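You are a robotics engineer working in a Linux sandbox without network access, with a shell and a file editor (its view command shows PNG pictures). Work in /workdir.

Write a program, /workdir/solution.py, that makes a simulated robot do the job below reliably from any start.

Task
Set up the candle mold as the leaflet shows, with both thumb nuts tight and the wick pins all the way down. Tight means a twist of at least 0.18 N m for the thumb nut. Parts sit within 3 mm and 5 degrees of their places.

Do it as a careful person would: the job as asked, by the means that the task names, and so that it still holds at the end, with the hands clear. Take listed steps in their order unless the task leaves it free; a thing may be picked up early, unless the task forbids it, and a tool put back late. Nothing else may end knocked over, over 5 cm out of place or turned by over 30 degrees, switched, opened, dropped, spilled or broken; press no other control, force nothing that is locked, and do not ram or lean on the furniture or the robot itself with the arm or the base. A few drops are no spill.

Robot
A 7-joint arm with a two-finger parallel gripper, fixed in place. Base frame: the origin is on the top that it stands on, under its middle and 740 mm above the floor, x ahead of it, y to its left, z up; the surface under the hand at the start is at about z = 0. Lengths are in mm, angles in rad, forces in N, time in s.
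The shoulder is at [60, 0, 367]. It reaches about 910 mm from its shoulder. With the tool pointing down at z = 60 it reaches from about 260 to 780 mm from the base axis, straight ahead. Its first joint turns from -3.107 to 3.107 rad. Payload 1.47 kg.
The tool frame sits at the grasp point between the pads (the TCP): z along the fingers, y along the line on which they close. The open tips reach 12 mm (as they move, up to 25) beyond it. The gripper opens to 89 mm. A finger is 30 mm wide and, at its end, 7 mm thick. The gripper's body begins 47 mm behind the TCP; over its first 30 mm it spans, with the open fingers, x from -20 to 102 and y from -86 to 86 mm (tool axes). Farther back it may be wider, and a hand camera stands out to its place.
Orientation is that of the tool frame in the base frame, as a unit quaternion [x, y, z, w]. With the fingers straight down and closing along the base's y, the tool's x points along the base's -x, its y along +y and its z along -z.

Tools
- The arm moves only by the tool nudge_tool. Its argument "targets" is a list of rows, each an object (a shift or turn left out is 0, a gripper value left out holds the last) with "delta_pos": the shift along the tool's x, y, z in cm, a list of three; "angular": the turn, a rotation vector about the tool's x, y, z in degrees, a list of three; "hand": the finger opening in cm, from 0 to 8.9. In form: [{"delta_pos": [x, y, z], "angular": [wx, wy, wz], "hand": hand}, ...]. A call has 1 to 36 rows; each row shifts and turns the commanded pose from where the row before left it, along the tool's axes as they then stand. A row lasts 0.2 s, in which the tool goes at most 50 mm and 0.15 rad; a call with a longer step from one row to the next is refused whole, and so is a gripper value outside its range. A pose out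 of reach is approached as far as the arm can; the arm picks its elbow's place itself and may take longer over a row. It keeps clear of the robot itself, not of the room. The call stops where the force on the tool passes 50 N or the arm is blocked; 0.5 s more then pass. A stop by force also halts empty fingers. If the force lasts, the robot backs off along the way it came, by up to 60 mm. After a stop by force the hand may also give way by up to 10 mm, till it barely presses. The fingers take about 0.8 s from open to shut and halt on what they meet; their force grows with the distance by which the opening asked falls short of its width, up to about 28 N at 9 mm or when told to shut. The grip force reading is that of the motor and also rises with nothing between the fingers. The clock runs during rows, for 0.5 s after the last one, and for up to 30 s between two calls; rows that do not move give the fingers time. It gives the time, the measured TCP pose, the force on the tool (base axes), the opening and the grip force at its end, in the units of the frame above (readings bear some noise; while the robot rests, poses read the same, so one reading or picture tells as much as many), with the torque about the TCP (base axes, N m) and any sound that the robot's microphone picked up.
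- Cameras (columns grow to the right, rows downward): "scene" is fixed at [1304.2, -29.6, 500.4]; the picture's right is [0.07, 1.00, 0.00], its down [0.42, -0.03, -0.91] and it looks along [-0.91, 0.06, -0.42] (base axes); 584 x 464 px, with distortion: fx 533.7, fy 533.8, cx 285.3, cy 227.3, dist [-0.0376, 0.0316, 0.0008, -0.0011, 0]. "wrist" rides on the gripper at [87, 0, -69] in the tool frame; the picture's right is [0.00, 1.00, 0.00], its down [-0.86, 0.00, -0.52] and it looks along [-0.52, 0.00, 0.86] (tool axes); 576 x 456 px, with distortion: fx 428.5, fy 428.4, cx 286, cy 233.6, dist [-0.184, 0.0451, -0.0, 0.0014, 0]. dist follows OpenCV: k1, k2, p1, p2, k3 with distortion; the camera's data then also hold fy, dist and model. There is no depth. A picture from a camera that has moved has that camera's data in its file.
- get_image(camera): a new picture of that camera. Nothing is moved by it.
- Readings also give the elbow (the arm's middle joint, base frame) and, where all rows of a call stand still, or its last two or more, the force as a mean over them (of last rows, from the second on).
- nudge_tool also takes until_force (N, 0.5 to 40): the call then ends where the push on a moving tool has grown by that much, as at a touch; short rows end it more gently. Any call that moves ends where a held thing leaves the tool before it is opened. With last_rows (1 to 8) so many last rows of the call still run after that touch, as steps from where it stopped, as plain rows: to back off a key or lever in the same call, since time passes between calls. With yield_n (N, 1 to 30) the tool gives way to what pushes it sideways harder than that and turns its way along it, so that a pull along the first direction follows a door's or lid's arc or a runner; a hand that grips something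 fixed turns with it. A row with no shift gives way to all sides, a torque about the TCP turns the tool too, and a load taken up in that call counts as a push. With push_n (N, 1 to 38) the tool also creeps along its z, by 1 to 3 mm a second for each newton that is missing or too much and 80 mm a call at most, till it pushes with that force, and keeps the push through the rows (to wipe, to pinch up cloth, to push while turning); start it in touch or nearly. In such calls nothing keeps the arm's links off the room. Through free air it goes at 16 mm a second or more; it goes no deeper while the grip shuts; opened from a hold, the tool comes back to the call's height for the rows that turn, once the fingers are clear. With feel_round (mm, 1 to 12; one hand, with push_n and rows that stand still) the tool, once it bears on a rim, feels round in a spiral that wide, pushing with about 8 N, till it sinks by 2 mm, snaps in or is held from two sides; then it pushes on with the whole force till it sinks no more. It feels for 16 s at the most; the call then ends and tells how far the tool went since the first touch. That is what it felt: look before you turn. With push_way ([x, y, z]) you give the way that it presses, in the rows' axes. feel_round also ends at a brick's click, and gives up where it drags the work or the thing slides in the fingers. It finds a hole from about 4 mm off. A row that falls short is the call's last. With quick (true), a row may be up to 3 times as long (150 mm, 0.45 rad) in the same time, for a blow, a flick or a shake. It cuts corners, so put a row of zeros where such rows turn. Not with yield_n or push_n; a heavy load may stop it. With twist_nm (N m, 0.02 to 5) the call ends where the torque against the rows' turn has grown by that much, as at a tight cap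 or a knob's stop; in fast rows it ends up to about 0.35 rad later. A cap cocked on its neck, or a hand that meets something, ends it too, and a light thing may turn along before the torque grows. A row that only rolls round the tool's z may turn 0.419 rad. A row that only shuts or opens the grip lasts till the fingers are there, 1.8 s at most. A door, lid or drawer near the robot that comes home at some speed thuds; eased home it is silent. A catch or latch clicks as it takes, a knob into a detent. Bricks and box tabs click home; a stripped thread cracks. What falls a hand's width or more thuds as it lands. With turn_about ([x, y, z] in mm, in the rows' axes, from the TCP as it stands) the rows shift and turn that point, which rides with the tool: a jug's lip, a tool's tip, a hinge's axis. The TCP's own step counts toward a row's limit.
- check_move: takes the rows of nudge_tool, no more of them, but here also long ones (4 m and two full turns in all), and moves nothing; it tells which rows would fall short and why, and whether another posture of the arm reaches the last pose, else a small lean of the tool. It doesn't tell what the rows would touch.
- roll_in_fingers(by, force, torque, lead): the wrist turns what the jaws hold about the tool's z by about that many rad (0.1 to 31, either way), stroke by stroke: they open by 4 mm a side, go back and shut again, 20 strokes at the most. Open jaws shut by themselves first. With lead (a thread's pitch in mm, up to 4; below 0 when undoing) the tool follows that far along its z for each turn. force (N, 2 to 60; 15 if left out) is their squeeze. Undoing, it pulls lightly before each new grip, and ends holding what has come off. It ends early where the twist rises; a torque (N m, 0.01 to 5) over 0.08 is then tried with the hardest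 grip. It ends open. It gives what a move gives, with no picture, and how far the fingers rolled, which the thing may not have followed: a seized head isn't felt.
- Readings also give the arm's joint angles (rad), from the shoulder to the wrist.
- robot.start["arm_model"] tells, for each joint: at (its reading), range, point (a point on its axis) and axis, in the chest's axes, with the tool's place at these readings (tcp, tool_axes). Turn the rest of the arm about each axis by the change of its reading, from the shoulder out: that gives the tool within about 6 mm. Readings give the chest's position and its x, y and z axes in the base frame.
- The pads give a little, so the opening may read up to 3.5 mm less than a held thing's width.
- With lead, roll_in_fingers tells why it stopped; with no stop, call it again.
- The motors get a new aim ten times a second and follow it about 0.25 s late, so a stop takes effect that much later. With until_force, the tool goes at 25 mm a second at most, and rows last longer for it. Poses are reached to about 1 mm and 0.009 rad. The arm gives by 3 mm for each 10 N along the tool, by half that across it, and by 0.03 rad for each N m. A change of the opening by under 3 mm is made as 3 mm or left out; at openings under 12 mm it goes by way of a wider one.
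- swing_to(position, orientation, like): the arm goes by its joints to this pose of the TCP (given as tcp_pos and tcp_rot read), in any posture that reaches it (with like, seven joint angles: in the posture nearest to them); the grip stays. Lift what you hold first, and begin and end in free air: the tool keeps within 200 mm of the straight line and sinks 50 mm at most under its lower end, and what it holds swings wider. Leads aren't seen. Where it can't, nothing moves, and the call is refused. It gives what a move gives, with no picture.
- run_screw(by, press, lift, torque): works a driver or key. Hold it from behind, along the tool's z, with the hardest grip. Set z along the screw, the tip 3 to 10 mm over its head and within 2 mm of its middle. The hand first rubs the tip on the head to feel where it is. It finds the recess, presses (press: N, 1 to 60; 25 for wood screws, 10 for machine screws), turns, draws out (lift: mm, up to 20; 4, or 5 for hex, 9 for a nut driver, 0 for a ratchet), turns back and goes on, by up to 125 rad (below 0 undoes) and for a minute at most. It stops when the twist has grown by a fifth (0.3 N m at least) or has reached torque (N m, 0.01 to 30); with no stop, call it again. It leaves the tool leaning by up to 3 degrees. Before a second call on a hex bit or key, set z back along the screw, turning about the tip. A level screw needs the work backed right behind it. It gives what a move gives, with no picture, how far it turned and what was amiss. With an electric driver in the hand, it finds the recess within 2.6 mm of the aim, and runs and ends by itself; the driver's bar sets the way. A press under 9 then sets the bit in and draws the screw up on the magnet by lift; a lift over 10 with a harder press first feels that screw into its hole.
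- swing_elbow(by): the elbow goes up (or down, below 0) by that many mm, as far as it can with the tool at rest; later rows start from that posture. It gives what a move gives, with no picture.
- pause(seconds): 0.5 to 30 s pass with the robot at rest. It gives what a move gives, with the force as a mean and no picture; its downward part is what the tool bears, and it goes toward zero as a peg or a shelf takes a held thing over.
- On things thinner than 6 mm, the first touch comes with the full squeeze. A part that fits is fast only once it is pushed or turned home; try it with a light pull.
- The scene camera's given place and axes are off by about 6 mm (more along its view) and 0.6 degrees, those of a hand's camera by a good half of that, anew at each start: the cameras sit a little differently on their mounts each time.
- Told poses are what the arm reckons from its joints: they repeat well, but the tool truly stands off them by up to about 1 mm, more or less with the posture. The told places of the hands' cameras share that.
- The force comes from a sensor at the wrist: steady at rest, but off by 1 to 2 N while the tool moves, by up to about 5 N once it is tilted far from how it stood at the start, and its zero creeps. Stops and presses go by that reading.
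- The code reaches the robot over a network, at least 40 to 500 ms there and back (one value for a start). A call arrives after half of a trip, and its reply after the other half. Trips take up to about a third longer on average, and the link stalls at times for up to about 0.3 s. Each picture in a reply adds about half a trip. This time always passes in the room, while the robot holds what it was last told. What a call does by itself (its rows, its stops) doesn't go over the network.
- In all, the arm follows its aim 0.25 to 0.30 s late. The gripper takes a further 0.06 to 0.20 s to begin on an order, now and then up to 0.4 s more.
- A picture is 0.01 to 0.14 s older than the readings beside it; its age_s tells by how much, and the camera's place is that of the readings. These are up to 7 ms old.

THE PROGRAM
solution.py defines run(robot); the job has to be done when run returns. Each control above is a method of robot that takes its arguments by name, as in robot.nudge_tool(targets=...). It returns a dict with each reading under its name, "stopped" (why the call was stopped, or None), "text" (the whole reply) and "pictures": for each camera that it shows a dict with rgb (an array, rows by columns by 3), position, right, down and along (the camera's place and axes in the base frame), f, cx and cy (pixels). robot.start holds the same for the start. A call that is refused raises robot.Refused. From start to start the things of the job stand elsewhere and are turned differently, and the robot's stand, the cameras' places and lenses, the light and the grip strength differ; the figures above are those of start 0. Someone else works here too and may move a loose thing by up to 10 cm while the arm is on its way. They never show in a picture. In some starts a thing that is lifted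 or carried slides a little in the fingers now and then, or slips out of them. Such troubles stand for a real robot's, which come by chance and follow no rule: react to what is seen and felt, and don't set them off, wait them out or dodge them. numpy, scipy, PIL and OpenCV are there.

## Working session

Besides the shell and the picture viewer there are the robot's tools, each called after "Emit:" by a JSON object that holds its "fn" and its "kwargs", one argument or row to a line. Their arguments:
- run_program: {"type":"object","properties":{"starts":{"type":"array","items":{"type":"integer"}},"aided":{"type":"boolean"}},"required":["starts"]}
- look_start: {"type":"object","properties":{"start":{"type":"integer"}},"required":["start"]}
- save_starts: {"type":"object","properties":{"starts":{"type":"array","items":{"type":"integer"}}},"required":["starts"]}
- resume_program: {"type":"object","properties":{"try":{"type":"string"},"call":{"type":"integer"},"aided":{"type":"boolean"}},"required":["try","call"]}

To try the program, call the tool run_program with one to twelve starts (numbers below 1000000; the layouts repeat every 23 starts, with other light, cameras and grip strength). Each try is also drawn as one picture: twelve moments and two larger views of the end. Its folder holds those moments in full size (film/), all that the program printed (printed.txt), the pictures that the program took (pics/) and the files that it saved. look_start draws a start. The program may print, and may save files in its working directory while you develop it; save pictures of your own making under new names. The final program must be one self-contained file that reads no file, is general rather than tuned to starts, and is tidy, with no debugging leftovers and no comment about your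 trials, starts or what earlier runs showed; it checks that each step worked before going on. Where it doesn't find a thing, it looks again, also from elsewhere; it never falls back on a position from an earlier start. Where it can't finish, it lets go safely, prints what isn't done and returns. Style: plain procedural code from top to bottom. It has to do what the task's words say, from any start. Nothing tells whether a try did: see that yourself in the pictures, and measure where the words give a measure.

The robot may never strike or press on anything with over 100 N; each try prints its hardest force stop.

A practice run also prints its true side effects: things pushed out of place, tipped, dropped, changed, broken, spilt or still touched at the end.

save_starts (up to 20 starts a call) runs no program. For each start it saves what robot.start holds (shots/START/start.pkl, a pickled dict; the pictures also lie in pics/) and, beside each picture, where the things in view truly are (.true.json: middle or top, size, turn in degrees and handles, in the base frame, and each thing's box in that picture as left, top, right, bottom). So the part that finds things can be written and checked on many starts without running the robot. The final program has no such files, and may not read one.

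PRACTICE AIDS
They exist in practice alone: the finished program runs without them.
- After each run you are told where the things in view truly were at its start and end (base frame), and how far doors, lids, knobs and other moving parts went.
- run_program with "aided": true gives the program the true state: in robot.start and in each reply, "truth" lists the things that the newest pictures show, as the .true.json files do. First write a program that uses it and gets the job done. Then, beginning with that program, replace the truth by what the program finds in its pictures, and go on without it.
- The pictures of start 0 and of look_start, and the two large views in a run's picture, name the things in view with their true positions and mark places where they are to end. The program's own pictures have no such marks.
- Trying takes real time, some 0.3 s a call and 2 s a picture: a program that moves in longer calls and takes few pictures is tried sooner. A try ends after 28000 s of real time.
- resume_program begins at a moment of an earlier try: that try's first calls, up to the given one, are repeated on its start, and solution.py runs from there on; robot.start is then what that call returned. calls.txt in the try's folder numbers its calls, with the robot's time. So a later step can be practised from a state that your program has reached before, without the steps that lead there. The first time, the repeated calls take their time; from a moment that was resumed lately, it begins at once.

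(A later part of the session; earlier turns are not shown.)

View /workdir/view/zoom.png

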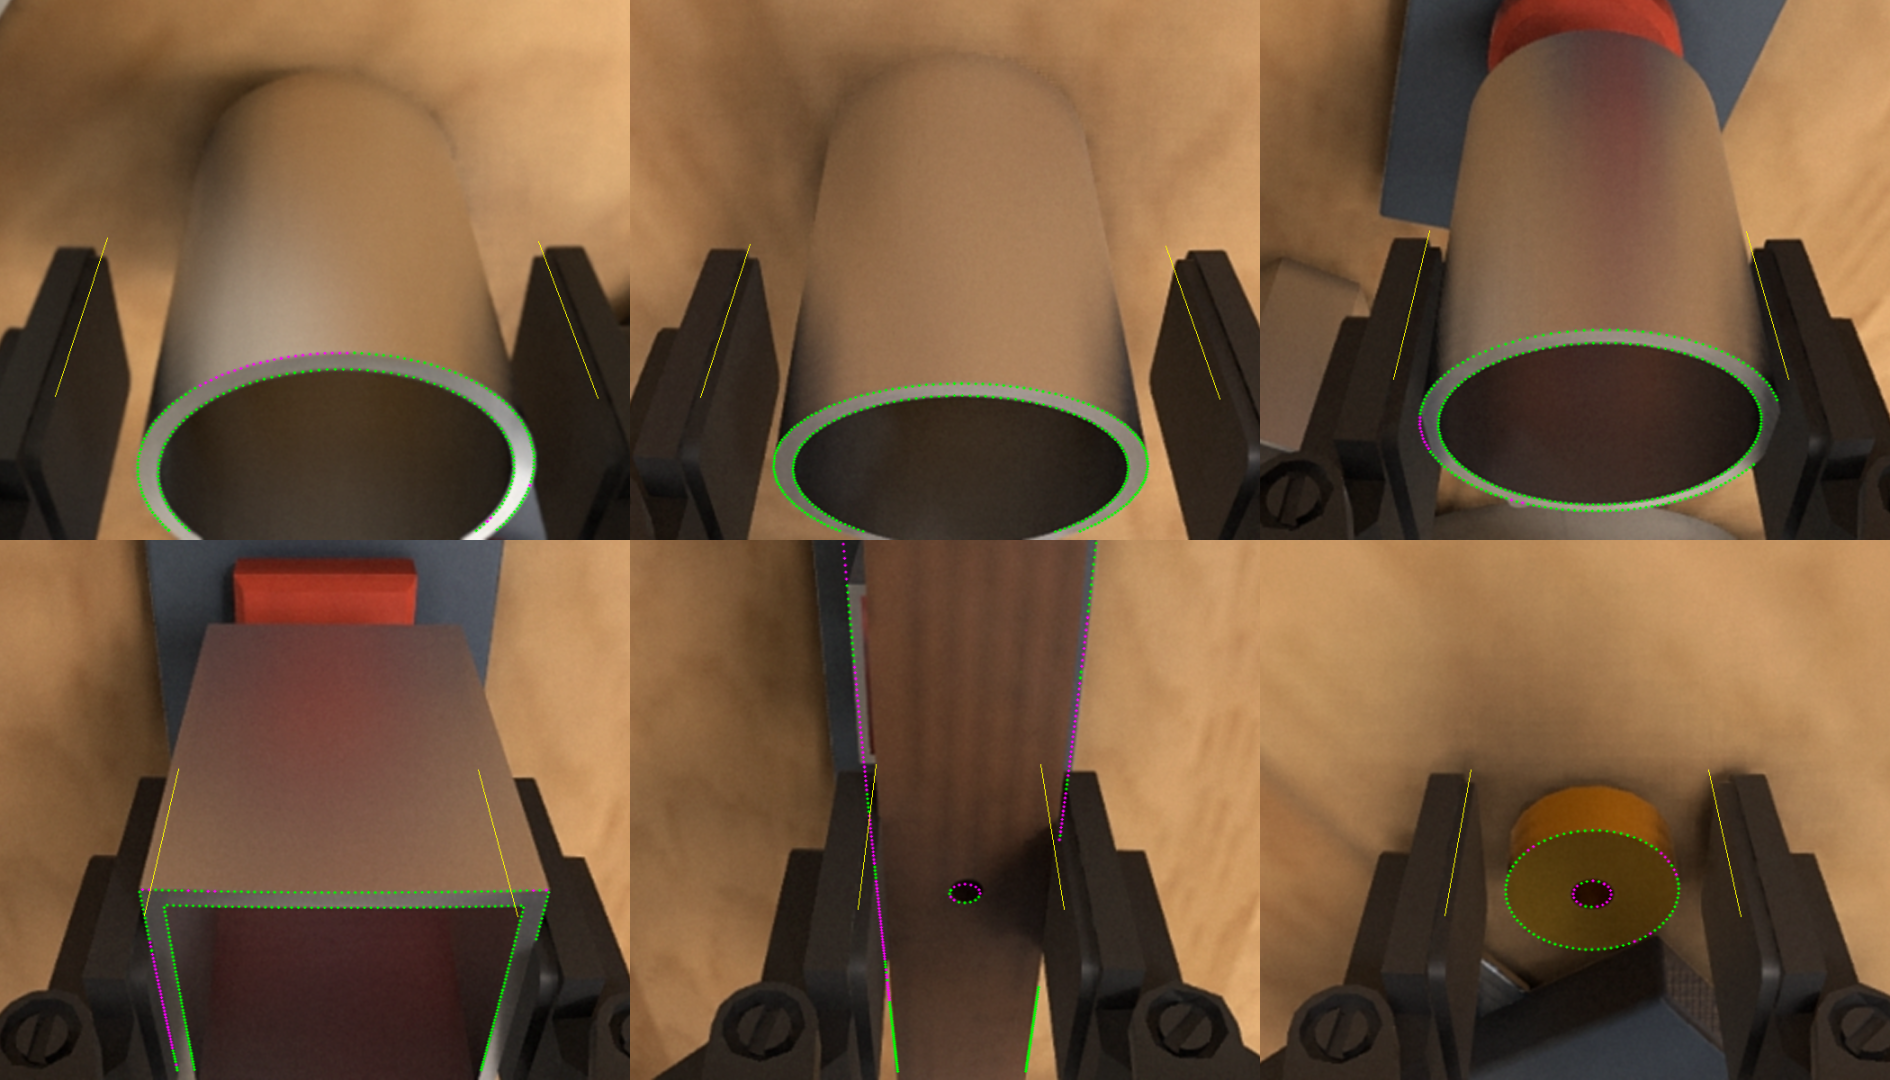

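```bash
cd /workdir; ls; wc -l src/*.py; cat src/a_head.py
```

```text
__pycache__
build.sh
dev
pics
runs
shots
solution.py
src
start0
view
  153 src/a_head.py
  344 src/b_vision.py
  140 src/c_motion.py
  222 src/d_world.py
  247 src/e_steps.py
   25 src/y_run.py
   36 src/z_dev.py
 1167 total
"""Sets up the candle mold: three tubes, the wick bridge, two thumb nuts, three wick pins.

Lengths are in mm and angles in rad. A pose is a 4 x 4 matrix. A part's frame lies in
the middle of its top with z up; the mold's frame lies on the bench under the square
plug, with x towards the hexagonal plug.
"""
import itertools

import cv2
import numpy as np
from scipy.ndimage import gaussian_filter1d, maximum_filter
from scipy.optimize import least_squares
from scipy.spatial.transform import Rotation

# The parts: number of sides (0 if round), half width between the fingers, height.
SIDES = {"round tube": 0, "square tube": 4, "hexagonal tube": 6, "bridge": 2, "nut": 0, "pin": 0}
HALF = {"round tube": 25.0, "square tube": 23.5, "hexagonal tube": 24.5,
        "bridge": 13.0, "nut": 13.5, "pin": 8.0}
HEIGHT = {"round tube": 66.0, "square tube": 66.0, "hexagonal tube": 66.0,
          "bridge": 14.0, "nut": 15.0, "pin": 105.0}
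TUBE_WALL = 2.55
BRIDGE_HALF_LENGTH = 140.0
PIN_HEAD = 26.0
PIN_SHAFT_RADIUS = 1.75
PIN_TOP_IN_BLOCK = 111.0

# The mold.
TUBES = {"round tube": -72.0, "square tube": 0.0, "hexagonal tube": 72.0}
STUDS = (-125.0, 125.0)
BRIDGE_HOLES = {-125.0: 3.4, -72.0: 2.3, 0.0: 2.3, 72.0: 2.3, 125.0: 3.4}
PLATE = (144.4, 42.0, 16.0)
PLUG_TOP = 29.2
STUD_TOP = 104.0
BRIDGE_TOP = 96.0
CLEAR_HEIGHT = 136.0

# The robot.
SHOULDER = np.array([60.0, 0.0, 367.0])
WRIST_BEHIND, WRIST_ASIDE, FULL_STRETCH = 246.7, 76.0, 648.8
CAMERA_PLACE = np.array([87.0, 0.0, -69.0])
CAMERA_SLANT = 0.543
STAND = np.array([[135, 212, 100], [-135, 212, 100], [-135, -140, 100], [135, -140, 100]], float)

# How deep the finger tips reach below a part's top, and how wide they open round it.
GRIP_DEPTH = {"round tube": 33.0, "square tube": 33.0, "hexagonal tube": 33.0,
              "bridge": 11.5, "nut": 12.5, "pin": 22.0}
OPENING = {"round tube": 64.0, "square tube": 61.0, "hexagonal tube": 63.0,
           "bridge": 37.0, "nut": 38.0, "pin": 30.0}
TILTS = (0, 0.15, -0.15, 0.3, -0.3, 0.42, -0.42, 0.54)
SEARCH = ((0, 0), (1, 0), (-1, 0), (0, 1), (0, -1), (2, 0), (-2, 0), (1, 1), (-1, -1), (1, -1), (-1, 1))

# Pictures are balanced so that the bench has this colour. The weights of red, green
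# and blue below make a feature that falls from the inside of an outline to its outside.
BENCH_COLOUR = np.array([200.0, 150.0, 100.0])
RED = (1.0, -1.0, 0.0)
BLUE = (-1.0, 0.0, 1.0)
GREY = (-0.5, 0.0, 1.0)
YELLOW = (0.4, 0.4, -1.3)
HOLLOW = (0.0, -0.3, -0.7)
HOLE = (-0.3, -0.7, 0.0)
ANY_COLOUR = None

# How far a fit may take a part from its guessed pose: shifts, then turns, in its own axes.
STANDING = np.array([30.0, 30.0, 0.01, 1e-4, 1e-4, 0.5])
HELD = np.array([8.0, 1.0, 8.0, 0.01, 0.1, 0.02])
MIN_FIT = {"round tube": 0.76, "square tube": 0.7, "hexagonal tube": 0.76, "bridge": 0.55, "nut": 0.7, "pin": 0.62}


# ---------------------------------------------------------------- geometry

def frame(position=(0, 0, 0), turn=(0, 0, 0)):
    pose = np.eye(4)
    pose[:3, :3] = Rotation.from_rotvec(turn).as_matrix()
    pose[:3, 3] = position
    return pose


def level(x, y, z, yaw=0.0):
    return frame((x, y, z), (0, 0, yaw))


def raised(pose, by):
    return frame((0, 0, by)) @ pose


def carry(pose, points):
    return np.asarray(points, float) @ pose[:3, :3].T + pose[:3, 3]


def between(first, second):
    """The second pose in the frame of the first."""
    return np.linalg.inv(first) @ second


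def turn_of(pose):
    return Rotation.from_matrix(pose[:3, :3]).as_rotvec()


def heading(pose):
    return np.arctan2(-pose[0, 1], pose[1, 1])


def wrapped(angle, period=2 * np.pi):
    return (angle + period / 2) % period - period / 2


def apart(first, second):
    return np.linalg.norm(first[:2, 3] - second[:2, 3])


def ring(sides, half, z, x=0.0, steps=40):
    """Corners of a circle, or of a polygon that has flats towards +y and -y."""
    count = sides or steps
    radius = half / np.cos(np.pi / count) if sides else half
    angles = np.pi / 2 + (np.arange(count) + 0.5) * 2 * np.pi / count
    return np.c_[x + radius * np.cos(angles), radius * np.sin(angles), np.full(count, z)]


def rectangle(half_x, half_y, z):
    return np.array([[half_x, half_y, z], [-half_x, half_y, z],
                     [-half_x, -half_y, z], [half_x, -half_y, z]])


def alike(kind, pose):
    """The poses in which the part stands the same."""
    count = SIDES[kind] or 24
    return [pose @ level(0, 0, 0, 2 * np.pi * index / count) for index in range(count)]


def turned_like(kind, pose, other):
    """Of the poses in which the part stands the same, the one that is turned most like the other."""
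    turn = heading(between(pose, other))
    return pose @ level(0, 0, 0, turn - wrapped(turn, 2 * np.pi / SIDES[kind]) if SIDES[kind] else turn)


def finger_reach(opening):
    """How far the finger tips stand beyond the TCP; they swing on 55 mm links."""
    return np.sqrt(55.0 ** 2 - (opening / 2 - 9.0) ** 2) - 30.0


def hand_boxes(opening):
    """The hand as boxes (lowest corner, highest corner) in the tool frame, fingers first."""
    tip, inner = finger_reach(opening), opening / 2
    boxes = []
    for half_x, thickness, far, near in ((15, 7.5, 0, 13), (15, 16, 13, 48),
                                         (18, 29, 48, 62), (15, 43, 62, 105)):
        boxes.append([[-half_x, inner, tip - near], [half_x, inner + thickness, tip - far]])
        boxes.append([[-half_x, -inner - thickness, tip - near], [half_x, -inner, tip - far]])
    boxes += [[[-24, -53, -77], [24, 53, -47]], [[-40, -53, -150], [40, 53, -77]],
              [[-48, -55, -300], [48, 55, -150]], [[66, -18, -100], [112, 18, -47]],
              [[24, -8, -135], [90, 8, -80]]]
    return np.array(boxes, float)
```

```bash
cd /workdir; cat src/b_vision.py
```

```text
# ---------------------------------------------------------------- pictures

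def balanced(rgb):
    """The picture with its colour cast and brightness evened out against the bench."""
    image = rgb.astype(np.float32)
    pixels = image[::4, ::4].reshape(-1, 3) + 1
    warmth = np.log(pixels[:, :2] / pixels[:, 1:])
    wooden = pixels[(warmth[:, 0] > 0.08) & (warmth[:, 0] < 0.48) & (warmth[:, 1] > 0.24)
                    & (warmth[:, 1] < 0.75) & (pixels[:, 0] > 70)]
    if len(wooden) < 300:
        return image
    lighter = wooden[wooden[:, 1] >= np.percentile(wooden[:, 1], 30)]
    return image * (BENCH_COLOUR / np.median(lighter, axis=0)).astype(np.float32)


def make_view(picture):
    pose = frame(picture["position"])
    axes = np.array([picture["right"], picture["down"], picture["along"]], float).T
    pose[:3, :3] = Rotation.from_matrix(axes).as_matrix()
    return {"image": balanced(picture["rgb"]), "told": pose, "pose": pose, "fingers": None,
            "focal": np.array([picture["f"], picture.get("fy", picture["f"])]),
            "middle": np.array([picture["cx"], picture["cy"]]),
            "lens": np.array(picture.get("dist", np.zeros(5)), float)}


def project(view, points):
    """Pixels of base-frame points; what lies far outside the view lands off the picture."""
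    local = (points - view["pose"][:3, 3]) @ view["pose"][:3, :3]
    depth = np.maximum(local[..., 2], 1.0)
    x, y = local[..., 0] / depth, local[..., 1] / depth
    k1, k2, p1, p2, k3 = view["lens"]
    square = np.minimum(x * x + y * y, 1.7)
    gain = 1 + square * (k1 + square * (k2 + square * k3))
    bent = np.stack([x * gain + 2 * p1 * x * y * (square < 1.7) + p2 * (square + 2 * np.minimum(x * x, 1.7)),
                     y * gain + 2 * p2 * x * y * (square < 1.7) + p1 * (square + 2 * np.minimum(y * y, 1.7))], -1)
    return bent * view["focal"] + view["middle"]


def sample(view, pixels, border=cv2.BORDER_REPLICATE):
    pixels = np.clip(pixels, -1000, 5000).astype(np.float32)
    return cv2.remap(view["image"], pixels[..., 0], pixels[..., 1], cv2.INTER_LINEAR,
                     borderMode=border, borderValue=tuple(BENCH_COLOUR))


def visible(view, points):
    """Which points are inside the picture and not behind a finger."""
    pixels = project(view, points)
    size = np.array(view["image"].shape[1::-1])
    seen = ((pixels > 4) & (pixels < size - 5)).all(axis=1)
    if view["fingers"] is not None:
        to_tool = np.linalg.inv(view["tool"])
        eye = carry(to_tool, view["pose"][:3, 3])
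        rays = carry(to_tool, points) - eye + 1e-9
        cuts = (view["fingers"][:, :, None] - eye) / rays
        enter, leave = cuts.min(axis=1).max(axis=2), cuts.max(axis=1).min(axis=2)
        seen &= ~((enter < leave) & (enter < 1)).any(axis=0)
    return seen


def plan_view(view, centre, reach, z, step):
    """The picture laid onto the level plane at z, and each cell's place on that plane."""
    ticks = np.arange(-reach, reach + step / 2, step)
    x, y = np.meshgrid(centre[0] + ticks, centre[1] + ticks)
    cells = np.stack([x, y, np.full_like(x, z)], -1)
    return sample(view, project(view, cells), cv2.BORDER_CONSTANT), cells


def log_ratio(image, first, second):
    return np.log((image[..., first] + 6) / (image[..., second] + 6))


def ramp(values, low, high):
    return np.clip((values - low) / (high - low), 0, 1).astype(np.float32)


def stencil(outlines, yaw, step, filled=True):
    """A kernel that takes the mean over these outlines, turned by yaw."""
    turned = [carry(level(0, 0, 0, yaw), outline)[:, :2] / step for outline in outlines]
    half = int(max(np.linalg.norm(outline, axis=1).max() for outline in turned)) + 2
    kernel = np.zeros((2 * half + 1, 2 * half + 1), np.uint8)
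    corners = [np.round((outline + half) * 16).astype(np.int32) for outline in turned]
    if filled:
        cv2.fillPoly(kernel, corners, 255, cv2.LINE_AA, 4)
    else:
        cv2.polylines(kernel, corners, True, 255, 1, cv2.LINE_AA, 4)
    return kernel.astype(np.float32) / kernel.sum()


def mean_over(feature, outlines, yaw, step, filled=True):
    return cv2.filter2D(feature, -1, stencil(outlines, yaw, step, filled))


def peaks(scores, yaws, cells, floor, count, spacing):
    """Level poses at the highest peaks of score maps, which are one for each yaw."""
    scores = np.array(scores)
    best = scores.max(axis=0)
    rows, columns = np.nonzero((best == maximum_filter(best, spacing)) & (best > floor))
    order = np.argsort(-best[rows, columns])[:count]
    return [level(*cells[row, column], yaws[scores[:, row, column].argmax()])
            for row, column in zip(rows[order], columns[order])]


# ---------------------------------------------------------------- fitting outlines

def silhouette(corners, eye):
    """The corners of a convex body that form its outline as seen from the eye."""
    ahead = corners.mean(axis=0) - eye
    axes = np.linalg.svd(ahead[None])[2]
    local = (corners - eye) @ axes.T
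    flat = (1000 * local[:, 1:] / local[:, :1]).astype(np.float32)
    return corners[cv2.convexHull(flat, returnPoints=False).ravel()]


def closed(corners, colour):
    """An outline: the starts and ends of its stretches, a point inside, its colour."""
    return corners, np.roll(corners, -1, axis=0), corners.mean(axis=0), colour


def plate_outline(eye):
    """The edges of the plate's top that face away from the eye."""
    starts, ends, inside, colour = closed(rectangle(*PLATE), BLUE)
    middles = (starts + ends) / 2
    far = ((middles - inside) * (eye - middles)).sum(axis=1) < 0
    return starts[far], ends[far], inside, colour


def outlines_of(kind, eye):
    """What shows of a part, in its own frame."""
    if kind == "plate":
        return [plate_outline(eye)]
    if kind == "mold":
        outlines = [plate_outline(eye)]
        for tube, x in TUBES.items():
            half = HALF[tube] - 3.0
            corners = np.vstack([ring(SIDES[tube], half, PLATE[2], x),
                                 ring(SIDES[tube], half, PLUG_TOP - 3.6, x),
                                 ring(SIDES[tube], half - 1.9, PLUG_TOP, x)])
            outlines.append(closed(silhouette(corners, eye), RED))
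        return outlines
    half = HALF[kind]
    if kind in TUBES:
        return [closed(ring(SIDES[kind], half - TUBE_WALL, 0), HOLLOW),
                closed(ring(SIDES[kind], half, 0), GREY)]
    if kind == "bridge":
        return [closed(rectangle(BRIDGE_HALF_LENGTH, half, 0), ANY_COLOUR)] + [
            closed(ring(0, radius, 0, x, 16), HOLE) for x, radius in BRIDGE_HOLES.items()]
    if kind == "nut":
        return [closed(ring(0, half, 0), ANY_COLOUR), closed(ring(0, 3.0, 0, 0, 20), HOLE)]
    corners = np.vstack([ring(0, half - 2, 0), ring(0, half, -3.5), ring(0, half, -PIN_HEAD)])
    return [closed(silhouette(corners, eye), YELLOW)]


def find_edges(view, kind, pose, reach):
    """Looks across the part's expected outline for the real one, up to reach pixels away.

    Returns the outline's visible points, their normals and found pixels in the picture,
    whether an edge was found at each, and the share of the outline that is visible.
    """
    eye = carry(np.linalg.inv(pose), view["pose"][:3, 3])
    spacing = 3 * np.linalg.norm(eye) / view["focal"][0]
    offsets = np.arange(-reach - 1.5, reach + 1.6, 0.25)
    parts, total = [], 0
    for starts, ends, inside, colour in outlines_of(kind, eye):
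        counts = np.maximum(1, np.linalg.norm(ends - starts, axis=1) // spacing).astype(int)
        along = np.repeat(ends - starts, counts, axis=0)
        shares = np.concatenate([(np.arange(count) + 0.5) / count for count in counts] + [[]])
        points = np.repeat(starts, counts, axis=0) + along * shares[:, None]
        total += len(points)
        seen = visible(view, carry(pose, points))
        if not seen.any():
            continue
        points, along = points[seen], along[seen]
        pixels = project(view, carry(pose, points))
        tangents = project(view, carry(pose, points + 1e-3 * along)) - pixels
        tangents /= np.linalg.norm(tangents, axis=1, keepdims=True) + 1e-12
        outward = project(view, carry(pose, points + 1e-3 * (points - inside))) - pixels
        normals = tangents[:, ::-1] * [1, -1]
        normals *= np.sign((normals * outward).sum(axis=1, keepdims=True))
        lines = pixels[:, None] + offsets[:, None] * normals[:, None]
        profiles = sum(sample(view, lines + side * tangents[:, None]) for side in (-0.8, 0, 0.8)) / 3
        slopes = -4 * gaussian_filter1d(profiles, 2.5, axis=1, order=1, mode="nearest")
        fall = np.linalg.norm(slopes, axis=2) / 1.5 if colour is ANY_COLOUR else slopes @ np.array(colour)
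        crests = (fall[:, 1:-1] >= fall[:, :-2]) & (fall[:, 1:-1] > fall[:, 2:]) & (abs(offsets[1:-1]) <= reach)
        at = (fall[:, 1:-1] * crests).argmax(axis=1) + 1
        before, top, after = (fall[np.arange(len(at)), at + shift] for shift in (-1, 0, 1))
        shift = offsets[at] + 0.125 * np.clip((after - before) / (2 * top - before - after + 1e-6), -1, 1)
        found = (top > 3.5) & (abs(offsets[at]) <= reach)
        parts.append((points, normals, pixels + shift[:, None] * normals, found))
    if not parts:
        return np.zeros((0, 3)), np.zeros((0, 2)), np.zeros((0, 2)), np.zeros(0, bool), 0.0
    points, normals, pixels, found = (np.concatenate(column) for column in zip(*parts))
    return points, normals, pixels, found, len(points) / total


def misfit(view, pose, edges):
    points, normals, pixels = edges[:3]
    return ((project(view, carry(pose, points)) - pixels) * normals).sum(axis=1)


def softened(residuals, scale):
    """Residuals whose squares grow only slowly beyond the scale, so that strays count little."""
    return np.sign(residuals) * np.sqrt(np.log1p((residuals / scale) ** 2))


def fit_part(view, kind, guess, slack, reaches=(5, 3, 2)):
    """The pose at which the part's outline lies on the picture's edges.

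    Also returns the share of the visible outline that fits, and the share that is visible.
    """
    change = np.zeros(6)
    for reach in reaches:
        edges = find_edges(view, kind, guess @ frame(change[:3], change[3:]), reach)
        found = edges[3]
        if found.sum() < 12:
            return guess, 0.0, edges[4]

        def residuals(scaled):
            trial = scaled * slack
            errors = misfit(view, guess @ frame(trial[:3], trial[3:]), edges)[found]
            return np.r_[softened(errors, reach / 3), scaled]

        change = least_squares(residuals, change / slack, method="lm", xtol=1e-4, ftol=1e-4).x * slack
    pose = guess @ frame(change[:3], change[3:])
    return pose, np.mean(found & (abs(misfit(view, pose, edges)) < 0.9)), edges[4]


# ---------------------------------------------------------------- finding things

def guess_mold(view, centre, reach):
    """Where three red plugs stand in a row on a blue plate."""
    step = 3.0
    plan, cells = plan_view(view, centre, reach, 23.0, step)
    red = ramp(log_ratio(plan, 0, 1), 0.5, 0.75)
    blue = ramp(log_ratio(plan, 2, 0), -0.25, 0.0)
    plugs = [ring(0, 19, 0, x) for x in TUBES.values()]
    plate = [rectangle(135, 33, 0)]
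    yaws = np.radians(np.arange(0, 180, 4))
    scores = [(mean_over(red, plugs, yaw, step) - mean_over(red, plate, yaw, step, False))
              * mean_over(blue, plate, yaw, step, False) for yaw in yaws]
    return [raised(pose, -23.0) for pose in peaks(scores, yaws, cells, 0.15, 1, 25)]


def guess_tubes(view, kind, centre, reach, top):
    """Where a thin grey rim of this shape shows."""
    step = 1.25
    plan, cells = plan_view(view, centre, reach, top, step)
    shape = cv2.getStructuringElement(cv2.MORPH_ELLIPSE, (7, 7))
    rims = ramp(cv2.morphologyEx(plan @ np.float32(GREY), cv2.MORPH_TOPHAT, shape), 4, 25)
    dark = ramp(plan[..., 2], 130, 70)
    sides, half = SIDES[kind], HALF[kind]
    yaws = np.radians(np.arange(0, 360 / sides, 5)) if sides else [0.0]
    inside = mean_over(dark, [ring(0, 15, 0)], 0, step)
    scores = [inside * mean_over(rims, [ring(sides, half - TUBE_WALL / 2, 0)], yaw, step, False)
              for yaw in yaws]
    return peaks(scores, yaws, cells, 0.25, 3, 25)


def guess_bridge(view, centre, reach, top):
    """Where dark dots on brown wood are spaced like the bridge's holes."""
    step = 1.0
    plan, cells = plan_view(view, centre, reach + BRIDGE_HALF_LENGTH, top, step)
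    around = np.dstack([mean_over(plan[..., channel], [ring(0, 7, 0)], 0, step, False) for channel in range(3)])
    closing = cv2.morphologyEx(plan[..., 0], cv2.MORPH_CLOSE, np.ones((11, 11), np.uint8))
    darkness = 1 - cv2.GaussianBlur(plan[..., 0], (0, 0), 0.9) / (np.minimum(around[..., 0], closing) + 5)
    brown = (abs(log_ratio(around, 0, 1) - 0.34) < 0.18) & (abs(log_ratio(around, 1, 2) - 0.25) < 0.22)
    dots = np.array([pose[:2, 3] for pose in peaks([darkness * brown], [0.0], cells, 0.33, 40, 11)])
    holes = np.array(list(BRIDGE_HOLES))
    guesses = []
    for first, second in itertools.combinations(dots, 2):
        length = np.linalg.norm(second - first)
        along = (second - first) / length
        for one, other in itertools.combinations(holes, 2):
            if abs(length - (other - one)) < 2 + 0.015 * length:
                middle = (first + second) / 2 - along * (one + other) / 2
                gaps = np.linalg.norm((middle + holes[:, None] * along)[:, None] - dots, axis=2).min(axis=1)
                if (gaps < 3).sum() >= 3:
                    guesses.append((np.minimum(gaps, 5).sum(), *middle, np.arctan2(along[1], along[0])))
    return [level(x, y, top, yaw) for _, x, y, yaw in sorted(guesses)[:1]]


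def yellowness(image):
    return ramp(log_ratio(image, 1, 2), 0.62, 0.85) * ramp(log_ratio(image, 0, 1), 0.75, 0.6)


def guess_nuts(view, centre, reach, top):
    """Where a dark dot shows in a disc that is yellow or glares."""
    step = 1.0
    plan, cells = plan_view(view, centre, reach, top, step)
    face = [ring(0, 6.5, 0), ring(0, 9.5, 0)]
    brass = np.maximum(yellowness(plan), ramp(plan[..., 1], 170, 200))
    middle = mean_over(plan[..., 1], [ring(0, 1.5, 0)], 0, step)
    darkness = 1 - middle / (mean_over(plan[..., 1], face, 0, step, False) + 1)
    return peaks([mean_over(brass, face, 0, step, False) ** 2 * darkness], [0.0], cells, 0.08, 10, 15)


def guess_pins(view, centre, reach, top):
    """Where a yellow spot as large as a pin's head shows."""
    step, depth = 1.25, PIN_HEAD / 2
    plan, cells = plan_view(view, centre, reach, top - depth, step)
    score = cv2.GaussianBlur(mean_over(yellowness(plan), [ring(0, HALF["pin"] + 2, 0)], 0, step), (0, 0), 2)
    return [raised(pose, depth) for pose in peaks([score], [0.0], cells, 0.3, 8, 11)]


def find_standing(view, kind, centre, reach):
    """The parts of a kind that stand within reach of the centre, as (quality, kind, pose)."""
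    top = PIN_TOP_IN_BLOCK if kind == "pin" else HEIGHT[kind]
    if kind in TUBES:
        guesses = guess_tubes(view, kind, centre, reach, top)
    else:
        guesses = {"bridge": guess_bridge, "nut": guess_nuts, "pin": guess_pins}[kind](view, centre, reach, top)
    found = []
    for guess in guesses:
        scale = view["focal"][0] / np.linalg.norm(guess[:3, 3] - view["pose"][:3, 3])
        widest = max(2.5, (2 if kind in TUBES else 4) * scale)
        pose, fitting, shown = fit_part(view, kind, guess, STANDING, (widest, (widest + 2) / 2, 2))
        if fitting > MIN_FIT[kind] and shown > 0.5:
            found.append((fitting ** 3 * shown * min(scale, 2) ** 0.5, kind, pose))
    return found



def find_leaflet(views, mold):
    """The ends of the leaflet's foot: the edge of the largest white patch that faces the mold."""
    white = False
    for view in views:
        plan, cells = plan_view(view, mold[:2, 3], 600, 0.0, 4.0)
        white = white | (log_ratio(plan, 2, 0) > -0.25) & (plan[..., 1] > 110) & (plan[..., 1] < 245)
    white &= (abs(carry(np.linalg.inv(mold), cells)[..., :2]) > (180, 70)).any(axis=2)
    white = cv2.morphologyEx(white.astype(np.uint8), cv2.MORPH_OPEN, np.ones((5, 5), np.uint8))
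    white = cv2.morphologyEx(white, cv2.MORPH_CLOSE, np.ones((7, 7), np.uint8))
    contours = cv2.findContours(white, cv2.RETR_EXTERNAL, cv2.CHAIN_APPROX_SIMPLE)[0]
    best, foot = 0.0, None
    for contour in contours:
        if cv2.contourArea(contour) < 1000:
            continue
        hull = cv2.approxPolyDP(cv2.convexHull(contour), 2.5, True)[:, 0]
        corners = cells[hull[:, 1], hull[:, 0]]
        for first, second in zip(corners, np.roll(corners, -1, axis=0)):
            facing = np.cross(first - mold[:3, 3], first - second)[2]
            score = facing / np.linalg.norm((first + second) / 2 - mold[:3, 3]) ** 2
            if score > best:
                best, foot = score, (first, second)
    return foot
```

```bash
cd /workdir; cat src/c_motion.py src/d_world.py
```

```text
# ---------------------------------------------------------------- moving

def hand_pose(position, facing, tilt=0.0):
    """The tool pointing down with its camera on the side it faces; tilt swings the fingers that way."""
    return level(*position, facing) @ frame(turn=(np.pi, 0, 0)) @ frame(turn=(0, tilt, 0))


def bearing(position):
    return np.arctan2(position[1] - SHOULDER[1], position[0] - SHOULDER[0])


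def distance_out(position):
    return np.hypot(position[0] - SHOULDER[0], position[1] - SHOULDER[1])


def spot_at(angle, distance, z=0.0):
    return np.array([SHOULDER[0] + distance * np.cos(angle), SHOULDER[1] + distance * np.sin(angle), z])


def wrist_roll(pose):
    """The last joint's angle, which is 0 with the camera on the side away from the robot."""
    return wrapped(bearing(pose[:3, 3]) - heading(pose) - np.pi)


def no_lower(pose, height):
    return raised(pose, max(0.0, height - pose[2, 3]))


def stretch(pose):
    """How far the wrist is from the shoulder when the tool stands at this pose."""
    arm = carry(pose, (0, 0, -WRIST_BEHIND)) - SHOULDER
    along = arm @ pose[:3, 2]
    return np.hypot(along, np.sqrt(arm @ arm - along ** 2) - WRIST_ASIDE)


def rows_along(start, poses, pace):
    rows = []
    for goal in poses:
        shift, turn = goal[:3, 3] - start[:3, 3], turn_of(between(start, goal))
        turn_pace = 0.36 if np.linalg.norm(turn[:2]) < 1e-6 and np.linalg.norm(shift) < 1e-6 else 0.13
        count = int(np.ceil(max(np.linalg.norm(shift) / pace, np.linalg.norm(turn) / turn_pace) - 1e-6))
        for index in range(count):
            axes = (start @ frame(turn=turn * index / count))[:3, :3]
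            rows.append({"delta_pos": (shift @ axes / count / 10).tolist(),
                         "angular": np.degrees(turn / count).tolist()})
        start = goal
    return rows


def note(job, reply):
    """Takes in a reply's readings."""
    job["tool"] = frame(reply["tcp_pos"], Rotation.from_quat(reply["tcp_rot"]).as_rotvec())
    job["opening"] = reply["grip_width"]
    job["reply"] = reply
    return reply


def move(job, poses, pace=35.0, rest=0, opening=None):
    """Moves through free air by way of the poses, then rests for so many rows."""
    rows = rows_along(job["aim"], poses, pace) + [{}] * rest
    if opening is not None:
        rows.insert(0, {"hand": opening / 10})
    for first in range(0, len(rows), 36):
        reply = note(job, job["robot"].nudge_tool(targets=rows[first:first + 36]))
        if reply["stopped"]:
            job["aim"] = job["tool"]
            raise RuntimeError(f"a move was stopped: {reply['stopped']}")
    job["aim"] = poses[-1]
    if np.linalg.norm(job["tool"][:3, 3] - job["aim"][:3, 3]) > 12:
        job["aim"] = job["tool"]
        raise RuntimeError("the arm fell short of its aim")


def swing(job, goal):
    """Goes to the goal by the joints, into the posture with the elbow straight up."""
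    like = [bearing(goal[:3, 3]), 0, 0, 2.2, 0, 0.9, wrist_roll(goal)]
    reply = note(job, job["robot"].swing_to(position=goal[:3, 3].tolist(), like=[float(angle) for angle in like],
                                            orientation=Rotation.from_matrix(goal[:3, :3]).as_quat().tolist()))
    job["aim"] = job["tool"] if reply["stopped"] else goal
    if reply["stopped"]:
        raise RuntimeError(f"a swing was stopped: {reply['stopped']}")


def travel(job, goal, height=CLEAR_HEIGHT + 30, opening=None):
    """Goes up to the height, over to the goal and down to it, and comes to rest there."""
    if job["aim"][2, 3] < height - 1:
        move(job, [no_lower(job["aim"], height)])
    swing(job, no_lower(goal, height))
    move(job, [goal], rest=3, opening=opening)


def reachable(job, goal):
    reply = job["robot"].check_move(targets=rows_along(job["aim"], [goal], 6)[:36] or [{}])
    trace("  check", reply["text"][:150])
    return not reply.get("would fall short")


def feel_way(job, by, force, pace=4.0):
    """Moves straight up by so much (down, below 0) and tells whether a touch ended the move."""
    goal = raised(job["aim"], by)
    rows = rows_along(job["aim"], [goal], max(pace, abs(by) / 35))
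    reply = note(job, job["robot"].nudge_tool(targets=rows, until_force=force))
    job["aim"] = raised(goal, job["tool"][2, 3] - goal[2, 3]) if reply["stopped"] else goal
    return bool(reply["stopped"])


def settle(job, goal, points, tolerance):
    """Comes at the goal anew until the points, which ride with the tool, stand over their places."""
    for attempt in range(16):
        move(job, [raised(goal, 4) @ frame(turn=(0, 0, 0.03)), goal], rest=4)
        errors = (carry(job["tool"], points) - carry(goal, points))[:, :2]
        if np.linalg.norm(errors, axis=1).max() < tolerance * (1 + attempt / 12):
            return
        error = between(goal, job["tool"])
        job["aim"] = goal @ frame(error[:3, 3] / 4, turn_of(error) / 4)


def set_opening(job, opening):
    note(job, job["robot"].nudge_tool(targets=[{"hand": opening / 10}]))


def photograph(job):
    view = make_view(job["robot"].get_image(camera="wrist")["pictures"]["wrist"])
    view["pose"] = view["told"] @ job["camera error"]
    view["tool"] = job["tool"]
    view["fingers"] = hand_boxes(job["opening"])[:8]
    return view


def look_at(job, point, distance, roll=0.0):
    """A picture of the point: from straight above if it is far out, else with the tool upright."""
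    tilt = 0.0 if roll else np.interp(distance_out(point), (350, 560), (0, CAMERA_SLANT))
    sight = np.array([-np.sin(CAMERA_SLANT), 0, np.cos(CAMERA_SLANT)])
    pose = hand_pose(point, bearing(point) - roll, tilt) @ frame(-distance * sight - CAMERA_PLACE)
    place = pose[:3, 3]
    pose[:3, 3] = spot_at(bearing(place), np.clip(distance_out(place), 290, 680 + 120 * tilt), place[2])
    travel(job, pose)
    return photograph(job)


# ---------------------------------------------------------------- what stands where

def fit_mold(views, guess):
    """The mold's pose and the hand camera's mounting error that together explain all views.

    Also returns the share of the mold's outline that fits.
    """
    slack = np.array([50, 50, 0.5, 3, 3, 3, 0.006, 0.006, 0.006])
    scaled = np.zeros(9)

    def unpack(scaled):
        values = scaled * slack
        error = frame(values[3:6], values[6:])
        return guess @ level(*values[:2], 0, values[2]), error, [dict(view, pose=view["told"] @ error) for view in views]

    for reach in (32, 24, 12, 6, 3, 2):
        mold, error, moved = unpack(scaled)
        edges = [find_edges(view, "mold", mold, reach) for view in moved]
        found = np.concatenate([edge[3] for edge in edges])
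        if found.sum() < 60:
            return mold, error, 0.0

        def errors(scaled):
            mold, _, moved = unpack(scaled)
            return np.concatenate([misfit(view, mold, edge) for view, edge in zip(moved, edges)])

        scaled = least_squares(lambda trial: np.r_[softened(errors(trial)[found], reach / 3), 2 * trial],
                               scaled, method="lm", xtol=1e-5, ftol=1e-5).x
    return *unpack(scaled)[:2], np.mean(found & (abs(errors(scaled)) < 1.2))


def find_mold(job):
    """Finds the mold, and learns from views all round it how the hand camera really sits."""
    hints = guess_mold(make_view(job["robot"].start["pictures"]["scene"]), (300, 150), 750)
    spots = [pose[:3, 3] for pose in hints]
    spots += [spot_at(angle, 500) for angle in (0, 0.7, 1.4, -0.7, -1.4)]
    for spot in spots:
        views = [look_at(job, spot, 440)]
        for guess in guess_mold(views[0], spot, 350):
            middle = raised(guess, STUD_TOP + 16)[:3, 3]
            poses = [hand_pose(middle, bearing(middle) - roll) for roll in (-2.35, -0.8, 0.8, 2.35)]
            travel(job, poses[0])
            views.append(photograph(job))
            for pose in poses[1:]:
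                move(job, [pose], rest=4)
                views.append(photograph(job))
            mold, error, fitting = max((fit_mold(views, pose) for pose in (guess, guess @ level(0, 0, 0, np.pi))),
                                       key=lambda result: result[2])
            trace("mold", mold[:2, 3], np.degrees(heading(mold)), error[:3, 3], turn_of(error) * 1000, fitting)
            if fitting > 0.6:
                job["mold"], job["camera error"] = mold, error
                return [dict(view, pose=view["told"] @ error) for view in views]
    raise RuntimeError("the mold was not found")


def same_thing(kind, pose, other_kind, other):
    return (kind == other_kind or kind in TUBES and other_kind in TUBES) and apart(pose, other) < 1.8 * HALF[kind]


def behind_leaflet(job, pose):
    if job["leaflet"] is None:
        return False
    first, second = job["leaflet"]
    return np.cross(first - pose[:3, 3], first - second)[2] < 0


def update_parts(job, views, centre, reach):
    """Matches the loose parts with what the views show round the centre; returns those that were seen."""
    loose = [part for part in job["parts"] if not part["placed"] and part is not job["held"]]
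    sightings = [sighting for view in views for kind in SIDES if any(part["kind"] == kind for part in loose)
                 for sighting in find_standing(view, kind, centre, reach)]
    things = [(part["kind"], part["pose"]) for part in job["parts"] if part["placed"]]
    seen, strays = [], []
    for _, kind, pose in sorted(sightings, key=lambda sighting: -sighting[0]):
        if behind_leaflet(job, pose) or any(same_thing(kind, pose, *thing) for thing in things):
            continue
        things.append((kind, pose))
        known = [part for part in loose if part["kind"] == kind and part["pose"] is not None
                 and apart(part["pose"], pose) < 12]
        if known:
            known[0]["pose"] = turned_like(kind, pose, known[0]["pose"])
            seen.append(known[0]["name"])
        else:
            strays.append((kind, pose))
    for kind, pose in strays:
        unseen = [part for part in loose if part["kind"] == kind and part["name"] not in seen
                  and (part["pose"] is None or apart(part["pose"], pose) < 130)]
        if unseen:
            part = min(unseen, key=lambda part: 130 if part["pose"] is None else apart(part["pose"], pose))
            part["pose"] = pose
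            seen.append(part["name"])
            trace("  found", part["name"], pose[:2, 3], np.degrees(heading(pose)))
    return seen


def survey(job, views=()):
    """Looks over the bench round the mold, and again from other sides while a loose part is missing."""
    loose = [part for part in job["parts"] if not part["placed"]]
    for part in loose:
        part["pose"] = None
    set_opening(job, 89)
    rounds = [([(-180, -140), (-180, 90), (180, 90), (180, -140)], 0.0),
              ([(330, 80), (330, -130), (0, -260), (-330, -130), (-330, 80), (0, 110)], 0.0),
              ([(-200, 100), (200, 100), (200, -160), (-200, -160)], 1.2),
              ([(-200, -160), (200, -160), (200, 100), (-200, 100)], -1.2)]
    for spots, roll in rounds:
        views = [*views, *(look_at(job, carry(job["mold"], (x, y, 0)), 470 if roll else 440, roll) for x, y in spots)]
        if job["leaflet"] is None:
            job["leaflet"] = find_leaflet(views, job["mold"])
        update_parts(job, views, job["mold"][:2, 3], 480)
        if all(part["pose"] is not None for part in loose):
            break
        views = []
    if not job["block"]:
        job["block"] = [part["pose"] for part in loose if part["kind"] == "pin" and part["pose"] is not None]


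# ---------------------------------------------------------------- planning a grip

def walls(pose, outline):
    """Points on the upright walls from an outline down to the bench."""
    corners = carry(pose, outline)
    rim = np.vstack([np.linspace(first, second, 1 + int(np.linalg.norm(second - first) / 5), endpoint=False)
                     for first, second in zip(corners, np.roll(corners, -1, axis=0))])
    return np.vstack([rim - (0, 0, down) for down in np.arange(0, rim[:, 2].max(), 7)])


def footprint(kind):
    return rectangle(BRIDGE_HALF_LENGTH, HALF[kind], 0) if kind == "bridge" else ring(SIDES[kind], HALF[kind], 0, steps=16)


def obstacles(job, left_out):
    """Points on everything that the hand has to keep clear of, but for one part."""
    mold = job["mold"]
    points = [walls(np.eye(4), STAND), walls(mold, rectangle(*PLATE)), walls(mold, rectangle(166, 11, 6))]
    points += [walls(mold, ring(0, 3.5, STUD_TOP, x, 6)) for x in STUDS]
    points += [walls(mold, ring(0, 26, PLUG_TOP, x, 12)) for x in TUBES.values()]
    points += [walls(pose, ring(0, 32, 41 - PIN_TOP_IN_BLOCK, steps=16)) for pose in job["block"]]
    points += [walls(part["pose"], footprint(part["kind"])) for part in job["parts"]
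               if part is not left_out and part["pose"] is not None]
    if job["leaflet"] is not None:
        first, second = job["leaflet"]
        along = (second - first) / np.linalg.norm(second - first)
        back = np.cross((0, 0, 1), along)
        foot = np.linspace(first - 30 * along, second + 30 * along, 50) - 5 * back
        points += [foot + z * (0.42 * back + (0, 0, 1)) for z in range(0, 280, 10)]
    return np.vstack(points)


def clearance(tool, boxes, points):
    local = carry(np.linalg.inv(tool), points).astype(np.float32)
    local = local[(abs(local[:, :2] - (30, 0)) < (105, 95)).all(axis=1)]
    gaps = np.maximum(np.maximum(boxes[:, None, 0] - local, local - boxes[:, None, 1]), 0)
    return np.sqrt((gaps ** 2).sum(axis=2).min(initial=400))


def lifted_clear(kind, pose):
    """The part's pose once it is high enough to pass over everything on the bench."""
    return no_lower(pose, CLEAR_HEIGHT + HEIGHT[kind])


def awkwardness(kind, pose, grip, points):
    """How awkward it is to grip or release the part at this pose; infinite where it can't be done."""
    tool = pose @ grip
    stretches = [stretch(step @ grip) for step in np.linspace(pose, lifted_clear(kind, pose), 4)]
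    near, far = min(stretches), max(stretches)
    roll = abs(wrist_roll(tool))
    if far > FULL_STRETCH - 4 or near < 172 or roll > 2.85:
        return np.inf
    room = clearance(tool, np.vstack([hand_boxes(OPENING[kind]), hand_boxes(2 * HALF[kind])[:2]]), points)
    if room < 1.5:
        return np.inf
    return (0.3 * max(0, 10 - room) + 0.05 * max(0, far - 625) + 0.03 * max(0, 230 - near)
            + 0.15 * roll + max(0, roll - 2.2))


def grip_on(kind, tilt, offset):
    """The tool's pose in the frame of the part that it grips."""
    pad = GRIP_DEPTH[kind] / 2
    middle = -GRIP_DEPTH[kind] + pad * np.cos(tilt) + 15 * abs(np.sin(tilt))
    return hand_pose((offset, 0, middle), 0, tilt) @ frame((0, 0, pad - finger_reach(2 * HALF[kind])))


def plan_grip(job, part, goals, tilts, offsets=(0,)):
    """The least awkward way to take the part to one of the goals: its pose, the grip and the goal, or None."""
    kind, points = part["kind"], obstacles(job, part)
    best, plan = np.inf, None
    for cost, tilt, offset in sorted((3 * abs(tilt) + abs(offset) / 30, tilt, offset)
                                     for tilt in tilts for offset in offsets):
        if cost >= best:
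            break
        grip = grip_on(kind, tilt, offset)
        chosen = []
        for poses in (alike(kind, part["pose"]), [pose for goal in goals for pose in alike(kind, goal)]):
            costs = [np.inf if any(np.allclose(pose @ grip, tool, atol=(0.2, 0.2, 0.2, 15)) for tool in job["barred"])
                     else awkwardness(kind, pose, grip, points) for pose in poses]
            cost += min(costs)
            chosen.append(poses[int(np.argmin(costs))])
            if cost >= best:
                break
        if cost < best:
            best, plan = cost, (chosen[0], grip, chosen[1])
            trace("  plan", part["name"], "tilt", tilt, "offset", offset, "cost", cost, "rolls", wrist_roll(chosen[0] @ grip), wrist_roll(chosen[1] @ grip))
    return plan


def free_places(job, part):
    """The roomiest places in easy reach where the part could stand for a while."""
    kind, points = part["kind"], obstacles(job, part)[::3, :2]
    near = job["tool"] if part["pose"] is None else part["pose"]
    places = []
    for x, y, yaw in itertools.product(range(-250, 301, 25), range(-270, 131, 25),
                                       (0, 0.5, -0.5, np.pi / 2) if kind == "bridge" else (0,)):
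        pose = job["mold"] @ level(x, y, HEIGHT[kind], yaw)
        if 330 < distance_out(pose[:3, 3]) < 640 and not behind_leaflet(job, pose):
            local = abs((points - pose[:2, 3]) @ pose[:2, :2]) - (BRIDGE_HALF_LENGTH - 25 if kind == "bridge" else 0, 0)
            room = np.linalg.norm(np.maximum(local, 0), axis=1).min()
            if room > HALF[kind] + 25:
                places.append((apart(pose, near) / 15 + abs(y) / 15 - min(room, 90), len(places), pose))
    return [pose for *_, pose in sorted(places)[:1]]
```

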